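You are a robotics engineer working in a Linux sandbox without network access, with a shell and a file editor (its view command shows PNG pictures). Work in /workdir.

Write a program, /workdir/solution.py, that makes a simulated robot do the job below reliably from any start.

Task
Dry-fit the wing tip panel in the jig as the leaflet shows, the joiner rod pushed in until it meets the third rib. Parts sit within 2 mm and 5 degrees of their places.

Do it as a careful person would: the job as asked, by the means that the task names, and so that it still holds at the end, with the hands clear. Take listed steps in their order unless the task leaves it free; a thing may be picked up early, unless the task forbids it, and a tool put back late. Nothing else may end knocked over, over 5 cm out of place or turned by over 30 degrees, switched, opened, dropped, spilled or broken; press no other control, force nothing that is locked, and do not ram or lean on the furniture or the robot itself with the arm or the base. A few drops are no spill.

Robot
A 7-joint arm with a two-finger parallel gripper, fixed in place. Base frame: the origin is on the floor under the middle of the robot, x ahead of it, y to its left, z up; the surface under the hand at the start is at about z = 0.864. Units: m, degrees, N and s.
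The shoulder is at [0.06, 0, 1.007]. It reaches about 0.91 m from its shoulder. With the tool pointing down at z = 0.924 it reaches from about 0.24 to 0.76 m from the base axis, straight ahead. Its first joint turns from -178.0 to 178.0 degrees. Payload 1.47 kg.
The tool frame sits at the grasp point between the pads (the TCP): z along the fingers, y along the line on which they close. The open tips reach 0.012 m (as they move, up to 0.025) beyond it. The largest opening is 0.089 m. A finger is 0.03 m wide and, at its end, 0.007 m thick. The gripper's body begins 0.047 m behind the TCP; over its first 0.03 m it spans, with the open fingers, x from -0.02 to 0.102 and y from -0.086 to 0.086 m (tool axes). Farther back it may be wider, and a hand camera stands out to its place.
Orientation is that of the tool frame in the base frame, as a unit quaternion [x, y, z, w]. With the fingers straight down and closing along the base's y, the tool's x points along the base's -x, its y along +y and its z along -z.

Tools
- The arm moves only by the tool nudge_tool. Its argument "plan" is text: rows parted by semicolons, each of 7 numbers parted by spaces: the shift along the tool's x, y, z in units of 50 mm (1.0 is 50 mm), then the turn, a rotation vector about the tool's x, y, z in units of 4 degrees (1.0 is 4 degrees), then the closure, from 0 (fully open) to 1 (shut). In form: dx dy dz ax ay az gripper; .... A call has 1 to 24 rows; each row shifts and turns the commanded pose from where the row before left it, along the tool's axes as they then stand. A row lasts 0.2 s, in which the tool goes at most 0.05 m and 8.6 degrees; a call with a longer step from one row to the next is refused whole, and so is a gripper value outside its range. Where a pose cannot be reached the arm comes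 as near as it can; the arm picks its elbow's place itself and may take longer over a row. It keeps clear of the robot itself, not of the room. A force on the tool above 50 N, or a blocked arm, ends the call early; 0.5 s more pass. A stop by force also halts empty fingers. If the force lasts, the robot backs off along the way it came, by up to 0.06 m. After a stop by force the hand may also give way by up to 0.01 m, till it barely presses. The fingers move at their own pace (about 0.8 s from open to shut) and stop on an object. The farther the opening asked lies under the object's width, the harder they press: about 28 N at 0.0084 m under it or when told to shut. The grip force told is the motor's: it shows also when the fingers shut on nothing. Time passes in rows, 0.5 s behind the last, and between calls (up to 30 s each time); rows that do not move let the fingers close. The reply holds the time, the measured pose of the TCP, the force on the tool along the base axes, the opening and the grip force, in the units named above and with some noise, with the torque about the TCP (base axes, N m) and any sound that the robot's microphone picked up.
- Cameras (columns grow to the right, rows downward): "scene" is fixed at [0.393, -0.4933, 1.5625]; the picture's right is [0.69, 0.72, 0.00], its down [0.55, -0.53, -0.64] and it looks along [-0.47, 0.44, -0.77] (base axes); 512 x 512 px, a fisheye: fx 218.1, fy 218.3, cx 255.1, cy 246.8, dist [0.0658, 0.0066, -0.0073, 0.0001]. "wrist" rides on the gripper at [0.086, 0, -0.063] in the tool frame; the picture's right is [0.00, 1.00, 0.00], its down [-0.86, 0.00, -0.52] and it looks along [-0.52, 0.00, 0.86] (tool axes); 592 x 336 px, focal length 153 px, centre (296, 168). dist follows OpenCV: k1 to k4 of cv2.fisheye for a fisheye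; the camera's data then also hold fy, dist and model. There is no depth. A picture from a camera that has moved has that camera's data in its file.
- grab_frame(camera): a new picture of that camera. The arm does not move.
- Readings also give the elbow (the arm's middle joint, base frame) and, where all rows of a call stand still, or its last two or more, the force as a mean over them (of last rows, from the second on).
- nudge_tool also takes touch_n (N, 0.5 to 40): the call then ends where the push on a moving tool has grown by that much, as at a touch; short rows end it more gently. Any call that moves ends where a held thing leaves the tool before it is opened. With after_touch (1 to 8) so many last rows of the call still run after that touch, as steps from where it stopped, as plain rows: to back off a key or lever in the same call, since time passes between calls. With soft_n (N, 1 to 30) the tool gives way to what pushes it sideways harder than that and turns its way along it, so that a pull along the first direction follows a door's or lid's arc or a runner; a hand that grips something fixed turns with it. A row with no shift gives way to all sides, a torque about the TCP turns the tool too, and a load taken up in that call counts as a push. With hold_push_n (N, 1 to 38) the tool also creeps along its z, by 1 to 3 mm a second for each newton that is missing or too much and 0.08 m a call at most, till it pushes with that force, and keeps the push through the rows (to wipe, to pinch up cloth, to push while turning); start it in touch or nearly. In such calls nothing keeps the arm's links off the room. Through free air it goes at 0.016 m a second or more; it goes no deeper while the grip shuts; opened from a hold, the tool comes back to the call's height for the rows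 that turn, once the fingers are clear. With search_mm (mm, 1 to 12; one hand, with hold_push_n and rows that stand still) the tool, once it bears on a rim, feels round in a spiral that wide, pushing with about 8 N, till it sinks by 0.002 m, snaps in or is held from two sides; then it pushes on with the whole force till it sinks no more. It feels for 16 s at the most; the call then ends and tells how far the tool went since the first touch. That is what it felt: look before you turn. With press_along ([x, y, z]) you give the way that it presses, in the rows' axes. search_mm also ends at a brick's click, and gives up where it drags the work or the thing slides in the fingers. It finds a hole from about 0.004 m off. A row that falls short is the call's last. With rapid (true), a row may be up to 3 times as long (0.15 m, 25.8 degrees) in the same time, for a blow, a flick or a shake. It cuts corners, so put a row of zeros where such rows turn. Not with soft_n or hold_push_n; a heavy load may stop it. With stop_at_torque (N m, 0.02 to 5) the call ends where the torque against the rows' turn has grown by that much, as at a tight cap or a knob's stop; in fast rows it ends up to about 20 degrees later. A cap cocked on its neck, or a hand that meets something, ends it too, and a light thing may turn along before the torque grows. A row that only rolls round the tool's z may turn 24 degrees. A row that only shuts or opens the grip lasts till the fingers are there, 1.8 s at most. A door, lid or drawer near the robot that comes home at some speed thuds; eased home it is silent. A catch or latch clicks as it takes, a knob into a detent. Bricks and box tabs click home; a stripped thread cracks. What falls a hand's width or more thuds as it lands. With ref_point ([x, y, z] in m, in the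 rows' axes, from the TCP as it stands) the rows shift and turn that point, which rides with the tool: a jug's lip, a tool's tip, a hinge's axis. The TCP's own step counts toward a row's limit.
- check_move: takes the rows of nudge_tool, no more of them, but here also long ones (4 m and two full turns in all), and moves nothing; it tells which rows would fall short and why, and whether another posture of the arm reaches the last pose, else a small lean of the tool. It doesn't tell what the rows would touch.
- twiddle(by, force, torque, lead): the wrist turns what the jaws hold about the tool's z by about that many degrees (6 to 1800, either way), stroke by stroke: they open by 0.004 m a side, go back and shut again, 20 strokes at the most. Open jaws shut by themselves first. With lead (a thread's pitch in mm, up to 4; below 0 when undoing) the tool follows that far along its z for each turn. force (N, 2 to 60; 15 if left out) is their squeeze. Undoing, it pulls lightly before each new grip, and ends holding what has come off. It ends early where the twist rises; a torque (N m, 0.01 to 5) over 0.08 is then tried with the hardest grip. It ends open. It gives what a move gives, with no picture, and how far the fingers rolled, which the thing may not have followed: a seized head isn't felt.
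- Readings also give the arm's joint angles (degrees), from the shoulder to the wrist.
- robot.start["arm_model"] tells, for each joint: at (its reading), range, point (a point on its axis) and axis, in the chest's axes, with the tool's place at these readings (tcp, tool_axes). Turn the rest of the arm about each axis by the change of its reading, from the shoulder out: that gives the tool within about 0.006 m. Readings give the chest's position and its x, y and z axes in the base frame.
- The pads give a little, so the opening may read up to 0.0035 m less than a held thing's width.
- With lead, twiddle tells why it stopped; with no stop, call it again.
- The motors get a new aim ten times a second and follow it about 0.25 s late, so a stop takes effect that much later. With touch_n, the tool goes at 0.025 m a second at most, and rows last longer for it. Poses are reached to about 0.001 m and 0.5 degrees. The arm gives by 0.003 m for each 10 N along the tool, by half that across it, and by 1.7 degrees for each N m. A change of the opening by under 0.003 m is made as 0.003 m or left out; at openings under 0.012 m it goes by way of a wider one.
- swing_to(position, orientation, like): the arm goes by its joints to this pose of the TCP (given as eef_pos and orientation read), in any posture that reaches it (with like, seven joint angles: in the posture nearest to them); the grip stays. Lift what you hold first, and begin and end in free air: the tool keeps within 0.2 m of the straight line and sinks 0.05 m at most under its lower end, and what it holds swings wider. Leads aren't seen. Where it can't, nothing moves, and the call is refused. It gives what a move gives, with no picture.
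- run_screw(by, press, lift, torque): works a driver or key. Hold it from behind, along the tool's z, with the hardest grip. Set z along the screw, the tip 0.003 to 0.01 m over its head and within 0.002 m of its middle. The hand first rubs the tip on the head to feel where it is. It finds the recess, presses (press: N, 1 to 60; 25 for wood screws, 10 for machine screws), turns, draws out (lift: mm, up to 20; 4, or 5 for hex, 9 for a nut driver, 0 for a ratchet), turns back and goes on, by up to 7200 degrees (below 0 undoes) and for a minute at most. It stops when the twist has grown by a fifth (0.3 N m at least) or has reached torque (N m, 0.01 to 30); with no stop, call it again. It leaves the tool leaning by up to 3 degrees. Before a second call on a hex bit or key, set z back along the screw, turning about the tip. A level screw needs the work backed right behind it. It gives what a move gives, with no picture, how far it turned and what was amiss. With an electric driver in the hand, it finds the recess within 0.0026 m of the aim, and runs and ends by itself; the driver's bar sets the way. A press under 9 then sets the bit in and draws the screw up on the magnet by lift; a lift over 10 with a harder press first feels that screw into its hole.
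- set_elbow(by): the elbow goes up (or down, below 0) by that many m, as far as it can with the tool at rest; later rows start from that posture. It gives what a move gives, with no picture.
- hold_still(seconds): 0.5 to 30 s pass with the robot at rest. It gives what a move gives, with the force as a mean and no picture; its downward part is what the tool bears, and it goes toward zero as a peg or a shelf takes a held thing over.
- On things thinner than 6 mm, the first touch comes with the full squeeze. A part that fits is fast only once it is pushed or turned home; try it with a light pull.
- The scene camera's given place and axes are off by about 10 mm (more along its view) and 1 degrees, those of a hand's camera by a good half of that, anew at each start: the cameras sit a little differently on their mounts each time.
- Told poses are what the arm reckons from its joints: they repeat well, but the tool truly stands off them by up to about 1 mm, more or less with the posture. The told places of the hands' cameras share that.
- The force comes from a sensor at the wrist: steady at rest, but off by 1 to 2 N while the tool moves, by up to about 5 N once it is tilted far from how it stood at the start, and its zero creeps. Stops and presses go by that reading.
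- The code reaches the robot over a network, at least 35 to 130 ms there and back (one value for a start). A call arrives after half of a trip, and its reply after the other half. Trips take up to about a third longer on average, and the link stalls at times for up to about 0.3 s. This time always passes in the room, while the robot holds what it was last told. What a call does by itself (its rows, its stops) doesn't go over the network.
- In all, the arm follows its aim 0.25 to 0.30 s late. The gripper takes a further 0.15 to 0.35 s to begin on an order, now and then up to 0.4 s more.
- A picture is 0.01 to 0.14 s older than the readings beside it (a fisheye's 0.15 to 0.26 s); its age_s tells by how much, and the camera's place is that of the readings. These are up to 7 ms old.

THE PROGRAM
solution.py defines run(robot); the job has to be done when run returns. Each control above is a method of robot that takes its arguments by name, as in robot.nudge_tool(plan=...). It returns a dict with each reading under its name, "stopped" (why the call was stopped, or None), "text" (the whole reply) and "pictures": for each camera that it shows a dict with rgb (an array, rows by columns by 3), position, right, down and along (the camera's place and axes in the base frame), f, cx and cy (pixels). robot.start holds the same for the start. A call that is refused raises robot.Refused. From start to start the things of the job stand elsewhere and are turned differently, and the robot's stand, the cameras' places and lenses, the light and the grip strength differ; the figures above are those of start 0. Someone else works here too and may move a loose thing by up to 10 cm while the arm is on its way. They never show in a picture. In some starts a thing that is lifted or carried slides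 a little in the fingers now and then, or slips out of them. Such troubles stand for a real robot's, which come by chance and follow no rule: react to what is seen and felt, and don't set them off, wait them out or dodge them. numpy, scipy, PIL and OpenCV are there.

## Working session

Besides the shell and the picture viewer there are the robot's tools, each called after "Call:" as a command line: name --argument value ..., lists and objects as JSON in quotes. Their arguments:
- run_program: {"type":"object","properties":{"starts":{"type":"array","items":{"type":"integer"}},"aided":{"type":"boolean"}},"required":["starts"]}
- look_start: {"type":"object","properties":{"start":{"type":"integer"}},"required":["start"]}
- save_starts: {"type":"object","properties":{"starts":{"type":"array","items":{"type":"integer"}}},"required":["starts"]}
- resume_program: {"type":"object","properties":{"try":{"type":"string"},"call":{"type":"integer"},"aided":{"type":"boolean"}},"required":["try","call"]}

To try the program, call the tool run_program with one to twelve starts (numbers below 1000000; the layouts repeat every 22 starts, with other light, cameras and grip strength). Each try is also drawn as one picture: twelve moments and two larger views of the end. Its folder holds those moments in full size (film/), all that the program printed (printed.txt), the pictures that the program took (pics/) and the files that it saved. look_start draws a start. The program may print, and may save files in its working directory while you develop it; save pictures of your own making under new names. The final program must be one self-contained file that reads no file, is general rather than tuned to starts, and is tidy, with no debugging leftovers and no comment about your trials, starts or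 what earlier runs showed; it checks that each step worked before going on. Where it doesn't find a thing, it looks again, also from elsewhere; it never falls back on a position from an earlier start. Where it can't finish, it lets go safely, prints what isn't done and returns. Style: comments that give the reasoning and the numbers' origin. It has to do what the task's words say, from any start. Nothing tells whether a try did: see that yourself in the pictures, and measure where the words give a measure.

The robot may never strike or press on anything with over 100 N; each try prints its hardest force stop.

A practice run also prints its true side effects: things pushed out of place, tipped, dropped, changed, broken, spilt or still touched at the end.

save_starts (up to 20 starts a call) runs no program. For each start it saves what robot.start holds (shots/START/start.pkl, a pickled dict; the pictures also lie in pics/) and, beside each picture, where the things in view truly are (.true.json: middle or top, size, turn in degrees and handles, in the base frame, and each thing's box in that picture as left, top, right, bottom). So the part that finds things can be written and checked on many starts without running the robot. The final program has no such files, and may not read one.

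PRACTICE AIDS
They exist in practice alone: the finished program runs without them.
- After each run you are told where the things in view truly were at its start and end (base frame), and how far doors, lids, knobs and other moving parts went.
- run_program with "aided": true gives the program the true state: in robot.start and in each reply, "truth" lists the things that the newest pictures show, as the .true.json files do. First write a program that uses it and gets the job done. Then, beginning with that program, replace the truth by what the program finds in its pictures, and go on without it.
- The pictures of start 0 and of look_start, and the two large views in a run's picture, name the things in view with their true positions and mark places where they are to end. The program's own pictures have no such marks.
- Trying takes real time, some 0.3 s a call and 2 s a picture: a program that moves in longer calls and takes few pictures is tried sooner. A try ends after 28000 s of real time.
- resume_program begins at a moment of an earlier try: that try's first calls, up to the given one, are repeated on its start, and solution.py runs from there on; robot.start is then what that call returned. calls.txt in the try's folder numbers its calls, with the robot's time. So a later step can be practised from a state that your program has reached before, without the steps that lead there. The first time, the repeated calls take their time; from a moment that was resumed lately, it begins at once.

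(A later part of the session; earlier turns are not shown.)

```bash
cd /workdir; wc -l src/*.py; cat src/55_recover.py
```

```text
  153 src/10_geometry.py
   90 src/20_kit.py
  315 src/30_vision.py
  179 src/40_arm.py
  232 src/50_job.py
  244 src/55_recover.py
  241 src/60_fit.py
   48 src/70_run.py
   55 src/90_debug.py
 1557 total

    # ------------------------------------------------------------ bringing back what has strayed

    def surroundings(self):
        """All that is known to stand on the bench."""
        bodies = placed(self.jig, alone(JIG + BUILDING_BOARD) + self.fitted)
        for stand in STANDS:
            if stand.name in self.stands:
                bodies += placed(self.stands[stand.name], self.load(stand))
        return bodies

    def look_over(self, line):
        """Three views that step across a line toward the jig. They keep away from the shelves beyond the tip end
        of the bench, and from the leaflet's ledge."""
        arm, views = self.arm, []
        arm.set_opening(0)
        for aside in np.copysign([0, 40, 80], (inv(line) @ self.jig)[1, 3]):
            spot = self.jig @ frame(*np.clip(carry(inv(self.jig) @ line, [0, aside, 0])[:2], (-480, -280), (390, 60)))
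            arm.travel(leaning(frame(*spot[:2, 3], self.bench + 85, bearing(spot)) @ frame(-40)), self.bench + CLEAR)
            views.append(arm.look())
        return views

    def search(self, part, pose):
        """Finds a part that was last at that pose. A faint find counts only when it comes up again in views
        from right over it."""
        core, stand = core_of(part.shape), part.stand
        line = level(pose @ core)
        lines = [line] + [line @ frame(*move) for move in ((0, 0, 0, 180), (0, 90), (0, -90), (0, 0, 0, 90), (0, 0, 0, -90))]
        lines.insert(1, self.stands[stand.name] @ part.stored @ core)
        for _ in range(10):
            line = lines.pop(0)
            views = self.look_over(line)
            if stand.shape:
                # What has dropped on the stand may have shifted it.
                rough, _ = comb(views, self.stands[stand.name], self.load(stand), (8, 8, 0, 0, 0, 4), 1, most=120)
                seen = fit(views, rough, self.load(stand), (2, 2, 0.5, 0.1, 0.1, 1))
                print('   stand', six(inv(self.stands[stand.name]) @ seen.pose), seen.support)  #D
                if seen.support > 0.55:
                    self.stands[stand.name] = level(seen.pose, self.bench)
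                    seen = self.in_place(views, part, seen.pose)
                    if seen.support > 0.6:
                        return seen.pose
            known = self.surroundings()
            for view in views:
                view.overlook(known)
            over_jig = np.all(np.abs((inv(self.jig) @ line)[:2, 3]) < (165, 80))
            near, finds = level(line, self.bench + BOARD * over_jig), []
            for first in range(3):
                finds.append(seek(views[first:] + views[:first], near, part.shape, known))
                found, score = max(finds, key=lambda find: find[1])
                print('   seek', six(inv(self.jig) @ finds[-1][0] @ core), finds[-1][1], np.sort([find[1] for find in DEBUG])[::-1])  #D
                if score > 0.48:
                    return found
            if score > 0.27:
                if norm(untwist(inv(line) @ level(found @ core))[[1, 5]]) < 2.5:
                    return found
                lines.insert(0, level(found @ core))
            if not lines:
                break
        raise Trouble(f"the {part.name} is nowhere to be seen")

    def covered(self, points):
        """How many of these points would meet something on their way straight down from above."""
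        met = np.zeros(len(points), bool)
        for body in self.surroundings():
            for prism in body.shape:
                met |= prism.blocks(carry(inv(body.pose), points), np.tile(body.pose[2, :3], (len(points), 1)))
        return met.sum()

    def hindrance(self, hand, opening):
        """How much stands in the fingers' way as they come down to that pose and shut. What they would merely
        come to rest on in the last 2.5 mm does not count."""
        profile = [(y, 0) for y in np.arange(8.4, -opening / 2, -2.8)] + [(11.2, 7), (14, 7), (16.8, 20)]
        return self.covered(carry(hand, [(x, side * (opening / 2 + y), z + 2.5) for x in np.linspace(-16.5, 16.5, 12)
                                         for side in (1, -1) for y, z in profile]))

    def roomiest_grip(self, part, pose, line):
        """The hand's pose and opening across a part that lies along that line, where the fingers find most room."""
        points, grips = carry(inv(line) @ pose, points_on(part.shape)), []
        reach = size_of(part.shape)[0] / 2 - 5
        for play, depth, x in product((11, 6), (14, 7), sorted(np.linspace(-reach, reach, 31), key=abs)):
            section = points[np.abs(points[:, 0] - x) < 16]
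            low, high = section.min(axis=0), section.max(axis=0)
            z = max(low[2] - 0.7, high[2] - depth, self.bench + 0.7 - line[2, 3])
            grips.append((leaning(unwound(line @ frame(x, (low[1] + high[1]) / 2, z))), high[1] - low[1] + play))
        return min(grips, key=lambda grip: self.hindrance(*grip))

    def drag(self, part, pose, line):
        """Draws a part that lies on its side along its length, so that one end stands clear of its neighbours.
        The fingertips bear on its face, and it follows them for about two thirds of the way. Tells where it lies then."""
        arm = self.arm
        shifts = {way: line @ frame(30 * way) @ inv(line) for way in (1, -1)}
        way = min(shifts, key=lambda way: self.hindrance(*self.roomiest_grip(part, shifts[way] @ pose, shifts[way] @ line)))
        hands = (leaning(unwound(line @ frame(-20 * way, y, size_of(part.shape)[1] / 2))) for y in (0, 4, -4, 8, -8))
        hand = min(hands, key=lambda hand: self.hindrance(hand, 0) + self.hindrance(shifts[way] @ hand, 0))
        arm.set_opening(0)
        arm.travel(leaning(above(hand, 20)), self.bench + CLEAR)
        if arm.feel(above(hand, -5), 2, 3) and arm.pose[2, 3] < hand[2, 3] + 4:
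            arm.follow(arm.way_to(line @ frame(45 * way) @ inv(line) @ arm.aim, 3), hold_push_n=3)
            pose = shifts[way] @ pose
        print('   drag', way, six(inv(line) @ arm.pose), arm.force, arm.reply['stopped'])  #D
        self.withdraw()
        return pose

    def set_down(self, goal, held, moves=()):
        """Brings the frame that the hand holds down to the goal and lets go."""
        arm = self.arm
        arm.travel(above(goal, 20) @ inv(held), self.bench + CLEAR)
        self.seat(goal, held, moves, 3, beyond=5)
        self.release(arm.opening + 9)

    def stow(self):
        """Sets the held part down in its place on its stand, and gives that place. The tip block's is from then on
        the floor of the emptied rib holder, which is free and within easy reach."""
        arm, part = self.arm, self.arm.part
        if part is BLOCK:
            rests = (self.stands[RIBS.name] @ frame(0, -6, 7.7, yaw) for yaw in (90, -90))
            self.stands[BARE.name] = max(rests, key=lambda pose: (inv(self.jig) @ pose @ inv(arm.held))[0, 0])
        goal = self.stands[part.stand.name] @ part.stored
        if part.shape in (SPAR, TOP_SPAR, DOWEL, ROD):           # these are the same either way round
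            goal = min((goal, goal @ frame(yaw=180)), key=lambda goal: abs(wrist_turn(goal @ inv(arm.held))))
        core = core_of(part.shape)
        self.set_down(goal @ core, arm.held @ core, [1.5 * ACROSS, ROUND, 2.5 * ACROSS])
        self.waiting.append(part)
        return goal

    def prop_up(self):
        """Gets from a grip on the edges of a rib or the spar to one on its faces. The part is let go over a step, off which
        its foot tips to the ground; pushed toward the step, the foot then raises it. Tells where it is left."""
        arm, part = self.arm, self.arm.part
        core, (_, thickness, height) = core_of(part.shape), size_of(part.shape)
        # A step is a frame on its upper edge with y pointing over it, its height, and the room along it.
        # Ribs use the board's front edge; the lower spar uses the backs of its clamps, clear of the root post.
        step, rise, room = (frame(0, FRONT_EDGE), BOARD, 60) if part.shape is RIB else (frame(20, SPAR_Y + 11, 8.8, 180), 8.8, 5)
        # Two thirds of its height overhang, which puts its weight well off the step.
        sloping = frame(roll=-70) @ frame(0, -thickness / 2, -height / 6)
        turn = max((frame(yaw=yaw) @ inv(core) for yaw in (0, 180)), key=lambda turn: (sloping @ turn @ inv(arm.held))[2, 2])
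        letting_go, opening = sloping @ turn @ inv(arm.held), arm.opening + 8
        pushing, taking = frame(0, -height - 15.7, 4 - rise, 90), frame(0, -2, 0.7)

        def crowding(edge):
            return (self.hindrance(edge @ letting_go, opening) + self.hindrance(edge @ pushing, 0)
                    + self.hindrance(edge @ taking, 14) + self.covered(carry(edge @ sloping @ turn, points_on(part.shape))))

        edge = min((self.jig @ step @ frame(x) for x in sorted(range(-room, room + 1, 5), key=abs)), key=crowding)
        hand = leaning(edge @ letting_go, level(edge) @ frame(yaw=90 + angles(step)[0]))
        arm.travel(above(hand, 15), self.bench + CLEAR)
        arm.feel(above(hand, -3), 1.5, 3)
        print('   prop', six(inv(self.jig) @ edge), crowding(edge), bool(arm.reply['stopped']), six(inv(edge) @ arm.pose @ arm.held @ core), arm.force)  #D
        arm.follow([above(arm.aim, 1.5)])
        self.release(opening)

        # The fingers' narrow side is flat all the way up. It stops with the part leaning by about 15 degrees.
        arm.set_opening(0)
        arm.travel(leaning(unwound(edge @ pushing)), self.bench + CLEAR)
        arm.feel(edge @ frame(0, height - thickness - (rise - 4) / 4) @ inv(edge) @ arm.aim, 3, 3)
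        print('   pushed', bool(arm.reply['stopped']), six(inv(edge) @ arm.pose), arm.force)  #D
        arm.follow([edge @ frame(0, -3) @ inv(edge) @ arm.aim])
        self.withdraw()

        pose = edge @ frame(0, -2, height / 2 - rise) @ turn
        self.close_on(leaning(unwound(edge @ taking)), 14)
        if arm.fits(part.width):
            self.lift(part, inv(arm.pose) @ pose)
        else:
            self.release(14)
        return pose

    def stand_up(self, line, side):
        """Stands the tip block up from its side. The hand takes it leaning 18 degrees one way and ends leaning 40
        the other, which is past the 47 degrees at which the block tips onto its underside."""
        arm, (_, thickness, height), core = self.arm, size_of(TIP_BLOCK), core_of(TIP_BLOCK)
        # One fingertip meets the crown low down, and the other pad the far upper edge, 30 mm from it.
        grip = unwound(line @ frame(-20 * side, -height / 2, 6.5 - thickness / 2, roll=18) @ frame(0, 15))
        self.close_on(grip, 40)
        if not 25 < arm.opening < 33:
            self.release(40)
            return
        hinge = inv(grip) @ line @ frame(0, height / 2, -thickness / 2)
        goal = self.stands[RIBS.name] @ frame(0, 8, 7.7, 180)
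        arm.hold(BLOCK, inv(grip) @ line @ inv(core))
        arm.go(above(arm.aim, 12), 8)
        arm.go(above(goal, 12) @ frame(roll=-58) @ inv(hinge))
        arm.feel(above(goal, -6) @ frame(roll=-58) @ inv(hinge), 2, 3)
        print('   hinge', six(inv(goal) @ arm.pose @ hinge))  #D
        arm.hold(None)
        arm.grip(38)
        arm.follow(arm.way_to(arm.aim @ frame(z=30), 3))
        self.withdraw()

    def bring_back(self, part, pose):
        """The next move that brings a strayed part nearer to its place. Tells about where it lies then."""
        arm, core = self.arm, core_of(part.shape)
        yaw, pitch, roll = angles(pose @ core)
        upright = frame(*(pose @ core)[:3, 3], yaw, pitch)
        # The line runs along the part, in the sense that has a fallen part's top on its right.
        side = 1 if roll > 0 else -1
        line = upright @ frame(yaw=90 - 90 * side)
        if part is BLOCK:
            # A fallen tip block is first laid on the floor of the emptied rib holder, and turned up there.
            bed = self.stands[RIBS.name] @ frame(0, -6, 7.7 + part.width / 2, 180)
            print('   off the bed', six(inv(bed) @ line), roll)  #D
            if abs(roll) > 75 and np.all(np.abs(untwist(inv(bed) @ line)[[0, 1, 2, 5]]) < (30, 8, 4, 10)):
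                self.stand_up(level(line), side)
                return pose
        grip, opening = self.roomiest_grip(part, pose, level(line))
        print('   grab', six(inv(level(line)) @ grip), opening, self.hindrance(grip, opening))  #D
        if abs(roll) > 75 and self.hindrance(grip, opening):
            return self.drag(part, pose, level(line))
        # The pictures tell its height to about 2.5 mm, so the fingers go on by that much unless they touch down.
        self.close_on(grip, opening, 2.5)
        if arm.closure < 1 or arm.fits(0):
            self.release(opening)
            return pose
        # The jaws centre the part, and so make its place between them as it was seen.
        grip = above(grip, arm.pose[2, 3] - grip[2, 3])
        if part is BLOCK:
            self.lift(part, inv(grip) @ pose)
            self.set_down(bed, inv(grip) @ line)
            return bed @ inv(line) @ pose
        if part.shape in (RIB, SPAR) and not arm.fits(part.width):
            self.lift(part, inv(grip) @ pose)
            pose = self.prop_up()
        else:
            self.lift(part, inv(grip) @ upright @ inv(core))
        return self.stow() if arm.part else pose

    def recover(self, part, pose):
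        """Brings a part that has dropped or been moved back onto its stand. Gives its pose there."""
        core, length = core_of(part.shape), size_of(part.shape)[0]
        for _ in range(8):
            self.waiting = [other for other in self.waiting if other is not part]
            pose = self.search(part, pose)
            if part is BLOCK:
                self.stands[BARE.name] = level(pose)
            ends = carry(inv(self.stands[part.stand.name] @ part.stored @ core) @ pose @ core, np.outer((1, -1), (length / 2, 0, 0)))
            if pose[2, 2] > 0.97 and np.all(np.abs(ends) < (length / 2 + 11, 2.5, 2.5)):
                self.waiting.append(part)
                return level(pose)
            try:
                pose = self.bring_back(part, pose)
            except Dropped as drop:
                pose = drop.pose
        raise Trouble(f"the {part.name} could not be brought back")
```

```bash
cd /workdir; cat src/10_geometry.py src/20_kit.py
```

```text
"""Dry-fits a model wing's tip panel in its jig, in the order of the leaflet.

Lengths are in mm and angles in degrees; a pose is a 4 x 4 matrix with its z axis up.
"""
from collections import namedtuple
from functools import cached_property
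from itertools import product

import cv2
import numpy as np
from numpy.linalg import inv, norm
from scipy.spatial.transform import Rotation


class Trouble(Exception):
    """A step did not work out; the text says what was seen or felt."""


class Dropped(Trouble):
    """A part has left the fingers; pose tells where it was when that was noticed."""

    def __init__(self, part, pose):
        super().__init__(f"the {part.name} slipped out of the fingers")
        self.pose = pose


# ---------------------------------------------------------------- poses

def frame(x=0.0, y=0.0, z=0.0, yaw=0.0, pitch=0.0, roll=0.0):
    pose = np.eye(4)
    pose[:3, :3] = Rotation.from_euler("ZYX", [yaw, pitch, roll], degrees=True).as_matrix()
    pose[:3, 3] = x, y, z
    return pose


def twist(six):
    """The pose for a shift and a rotation vector."""
    pose = np.eye(4)
    pose[:3, :3] = Rotation.from_rotvec(six[3:], degrees=True).as_matrix()
    pose[:3, 3] = six[:3]
    return pose


def untwist(pose):
    return np.r_[pose[:3, 3], Rotation.from_matrix(pose[:3, :3]).as_rotvec(degrees=True)]


def carry(pose, points):
    return np.asarray(points, float) @ pose[:3, :3].T + pose[:3, 3]


def angles(pose):
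    """Yaw, pitch and roll, as frame takes them."""
    return Rotation.from_matrix(pose[:3, :3]).as_euler("ZYX", degrees=True)


def level(pose, z=None):
    """The same place and heading without any tilt."""
    return frame(pose[0, 3], pose[1, 3], pose[2, 3] if z is None else z, angles(pose)[0])


def wrap(angle):
    return (angle + 180) % 360 - 180


# ---------------------------------------------------------------- solids

class Prism:
    """An outline drawn out along one axis. The outline is given in the two axes that follow
    that one (y z, z x or x y); the far cap may slope along the outline's second axis."""

    def __init__(self, outline, axis, low, high, slope=0.0):
        flat = np.array(outline, float)
        after = np.roll(flat, -1, axis=0)
        if np.sum(flat[:, 0] * after[:, 1] - flat[:, 1] * after[:, 0]) < 0:
            flat = flat[::-1]
        self.outline, self.low, self.high, self.slope = flat, low, high, slope
        self.sides = np.roll(flat, -1, axis=0) - flat
        self.order = [(axis + 1) % 3, (axis + 2) % 3, axis]

        count = len(flat)
        near = np.c_[flat, np.full(count, low)]
        far = np.c_[flat, high + slope * flat[:, 1]]
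        out = np.c_[self.sides[:, 1], -self.sides[:, 0], np.zeros(count)]
        out /= norm(out, axis=1, keepdims=True)
        under, over = np.tile([0, 0, -1.0], (count, 1)), np.tile([0, -slope, 1.0], (count, 1))
        # An edge is its two ends and the normals of the two faces that meet in it.
        edges = np.vstack([np.stack([near, np.roll(near, -1, axis=0), out, under], axis=1),
                           np.stack([far, np.roll(far, -1, axis=0), out, over], axis=1),
                           np.stack([near, far, out, np.roll(out, 1, axis=0)], axis=1)])
        self.edges = edges[..., np.argsort(self.order)]
        self.bounds = np.array([near.min(axis=0), far.max(axis=0)])

    def blocks(self, starts, ways):
        """Which of these rays pass through the solid."""
        starts, ways = starts[:, self.order], ways[:, self.order] + 1e-12
        spans = (self.bounds[:, None] - starts) / ways
        near = np.flatnonzero(np.maximum(spans.min(axis=0).max(axis=1), 0) < spans.max(axis=0).min(axis=1))
        blocked = np.zeros(len(starts), bool)
        if len(near):
            start, way = starts[near, None], ways[near, None]
            gap = self.outline - start[..., :2]
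            across = way[..., 0] * self.sides[:, 1] - way[..., 1] * self.sides[:, 0] + 1e-12
            run = (gap[..., 0] * self.sides[:, 1] - gap[..., 1] * self.sides[:, 0]) / across
            share = (gap[..., 0] * way[..., 1] - gap[..., 1] * way[..., 0]) / across
            wall = (share >= 0) & (share < 1)
            hit = start + run[..., None] * way
            between = (hit[..., 2] > self.low) & (hit[..., 2] < self.high + self.slope * hit[..., 1])
            blocked[near] = (wall & between & (run > 0)).any(axis=1)
            # A cap is met inside the outline if an odd number of walls lies beyond that point.
            for height, slope in ((self.low, 0.0), (self.high, self.slope)):
                cap = (height + slope * start[..., 1] - start[..., 2]) / (way[..., 2] - slope * way[..., 1])
                blocked[near] |= (cap[:, 0] > 0) & ((wall & (run > cap)).sum(axis=1) % 2 == 1)
        return blocked


def box(x0, x1, y0, y1, z0, z1):
    return Prism([(x0, y0), (x1, y0), (x1, y1), (x0, y1)], 2, z0, z1)


def round_bar(length, diameter):
    turn = np.radians(np.arange(0, 360, 15))
    return Prism(diameter / 2 * np.c_[np.cos(turn), np.sin(turn)], 0, -length / 2, length / 2)


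def points_on(shape):
    """Points along all edges, at most 3 mm apart."""
    edges = np.vstack([prism.edges for prism in shape])
    return np.vstack([np.linspace(start, end, int(norm(end - start) / 3) + 2) for start, end in edges[:, :2]])


def core_of(shape):
    """The frame in the middle of a shape, with x along its length."""
    low, high = points_on(shape).min(axis=0), points_on(shape).max(axis=0)
    return frame(*(low + high) / 2, 90 * np.argmax(high - low))


def size_of(shape):
    """Length, width and height."""
    return np.ptp(carry(inv(core_of(shape)), points_on(shape)), axis=0)


DEBUG = []  #D
# A shape is a list of prisms; a body is a shape at a pose.
Body = namedtuple("Body", "shape pose")


def alone(shape):
    return [Body(shape, np.eye(4))]


def placed(pose, bodies):
    return [Body(body.shape, pose @ body.pose) for body in bodies]


# ---------------------------------------------------------------- the kit
# All sizes were measured in close pictures of the parts. The jig's frame has its origin in the
# middle of the plan, x from root to tip and y from the leading to the trailing edge.

BENCH_Z = 864.0                  # the task's figure; the fingertips feel for the true height
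BOARD = 16.3                     # the plan lies this far over the bench
FRONT_EDGE = -100.0              # of the board under the plan
CLEAR = 75.0                     # at this height over the bench a held part passes over the finished panel
STATIONS = (-125, -75, -25, 25, 75, 125)
SPAR_Y = -35.0
RIB_Y = -10.0                    # a rib's middle; its slot is 25 ahead of that
BORE = (-11.0, 12.3)             # y and z of the holes for the rod


def clamp_jaw(x, side):
    section = [(1.8, 0), (11, 0), (11, 8.8), (3.3, 8.8), (1.8, 6.8)]
    return Prism([(SPAR_Y + side * y, z) for y, z in section], 0, x - 8, x + 8)


JIG = [box(-165, 165, -95, 95, -0.01, 0),
       box(-159.3, -148.1, -42.8, -27.2, 0, 25.7), box(-159.3, -148.1, -80.8, -67.2, 0, 17.7),
       box(-159.3, -148.1, 63.1, 79, 0, 4.5),
       box(148.1, 159.3, 29.1, 79, 0, 4.5), box(148.1, 159.3, -64.9, -23, 0, 9.7)]
for _x in (-100, 0, 100):
    JIG += [clamp_jaw(_x, 1), clamp_jaw(_x, -1),
            box(_x - 8, _x + 8, 52.1, 58.6, 0, 3.4), box(_x - 15, _x + 15, 85.6, 94.8, 0, 4.4)]
BUILDING_BOARD = [box(-170, 170, FRONT_EDGE, 100, -BOARD, -0.3)]


def notched(depth_from, depth_to):
    """The six notches along one side of a 295 mm stick, as (x, depth) corners."""
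    corners = [(-147.5, depth_from)]
    for x in STATIONS:
        corners += [(x - 1.8, depth_from), (x - 1.8, depth_to), (x + 1.8, depth_to), (x + 1.8, depth_from)]
    return corners + [(147.5, depth_from)]


# Flat parts have their origin in the middle of the underside, round ones on the axis.
SPAR = [Prism([(z, x) for x, z in notched(18, 9)] + [(0, 147.5), (0, -147.5)], 1, -1.5, 1.5)]
TRAILING_EDGE = [Prism(notched(-13, -6.3) + [(147.5, 13), (-147.5, 13)], 2, 0, 4.5, slope=-7 / 26)]
TOP_SPAR = [box(-136.5, 136.5, -3, 3, 0, 6)]
DOWEL = [round_bar(273, 6)]
ROD = [round_bar(130, 10)]

_CHIN = [(-45, 0), (-57, 0.6), (-66, 1.5), (-72.5, 4.6), (-75, 8.9), (-72.5, 12.6), (-67.4, 17)]
_CHEEK = [(-60.6, 20.5), (-55, 22.7), (-47, 24.8), (-38, 26.2), (-28.3, 26.9)]
_BACK = [(-21.7, 27), (-10, 26.4), (0, 25.2), (15, 22.6), (30, 19), (45, 14.8), (60, 10.2)]
RIB = [Prism(_CHIN + [(-67.4, 10.5), (-60.6, 10.5)] + _CHEEK + [(-28.3, 21), (-21.7, 21)] + _BACK
             + [(75, 5), (75, 0), (-23.3, 0), (-23.3, 9), (-26.7, 9), (-26.7, 0)], 0, -1.5, 1.5)]
# The tip block has the ribs' outline and origin, without the notches and the end of the tail.
TIP_BLOCK = [Prism(_CHIN + _CHEEK + _BACK + [(68, 7.8), (68, 0), (-23.1, 0), (-23.1, 18.5), (-26.9, 18.5), (-26.9, 0)],
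                   0, -10, 10)]

# The three grey-blue stands, each with its origin on the bench.
RIB_HOLDER = [box(-90, 90, -65.2, 59.4, 0, 7.7), box(-90, 90, -51.5, -42, 7.7, 15.7), box(-90, 90, 29, 41, 7.7, 15.7)]
STICK_REST = [box(-80, 80, -54, 50, 0, 3), box(-80, -70, -54, 50, 3, 17.6), box(70, 80, -54, 50, 3, 17.6)]
_FORK = [(-17.3, 3), (17.3, 3), (17.3, 18), (5.5, 18), (5.5, 14.6), (-5.5, 14.6), (-5.5, 18), (-17.3, 18)]
ROD_REST = [box(-45.3, 45.3, -17.3, 17.3, 0, 3), Prism(_FORK, 0, -45.3, -35.3), Prism(_FORK, 0, 35.3, 45.3)]

# A stand: its shape, the room that it takes with its parts, the size and height of the patch of colour
# that it makes from above, and how it may be turned against that patch. The tip block lies on the
# bare bench and is its own patch.
Stand = namedtuple("Stand", "name shape extent patch height yaws")
STICKS = Stand("stick rest", STICK_REST, (300, 115), (160, 90), 10, (0, 180))
RIBS = Stand("rib holder", RIB_HOLDER, (185, 155), (175, 120), 10, (0, 180))
JOINER = Stand("joiner rest", ROD_REST, (135, 40), (90, 35), 8, (0,))
BARE = Stand("tip block", [], (25, 155), (140, 20), 20, (90, 270))
STANDS = [STICKS, RIBS, JOINER, BARE]

# A part: where it lies on its stand, the hand's pose on it, its width between the fingers, and how much
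# wider they open for it.
Part = namedtuple("Part", "name shape stand stored grip width play", defaults=[11])
# Sticks are taken 50 mm from the jig's middle, where neither clamps nor ribs are in the way.
MAIN_SPAR = Part("main spar", SPAR, STICKS, frame(0, 0, 10.8), frame(-50, 0, 9.5, 180), 3)
EDGE = Part("trailing edge", TRAILING_EDGE, STICKS, frame(0, 33.9, 17.6), frame(50, 0, -1.2, 180), 26)
NOSE = Part("leading edge dowel", DOWEL, STICKS, frame(0, -46.9, 19.3), frame(roll=12) @ frame(-39.5, 0, -5, 180), 6)
CAP = Part("top spar", TOP_SPAR, STICKS, frame(0, -23.9, 16.2), frame(-39.5, 0, -1, 180), 6)
# Ribs are taken just behind the slot, with the hand leaning 10 degrees to reach the root stations.
HELD_RIBS = [Part(f"rib {slot + 1} of the holder", RIB, RIBS, frame(28 * slot - 70, 0, 8.2),
                  frame(0, 0, 6, 90, -10), 3) for slot in range(6)]
# The block ends up against the last rib, so the fingers may take its crown only.
BLOCK = Part("tip block", TIP_BLOCK, BARE, frame(), frame(0, -22, 20.5, 90), 20, 16)
# The rod is taken behind the fork of its rest, which lets it pass both bores in one grip.
JOINER_ROD = Part("joiner rod", ROD, JOINER, frame(0, 0, 19.6), frame(-63, 0, -5), 10)
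PARTS = [MAIN_SPAR, EDGE, *HELD_RIBS, BLOCK, NOSE, CAP, JOINER_ROD]

# Ways to move a part in search of its seat: along the jig, across it and round the upright.
ALONG, ACROSS, ROUND = np.eye(6)[[0, 1, 5]]
```

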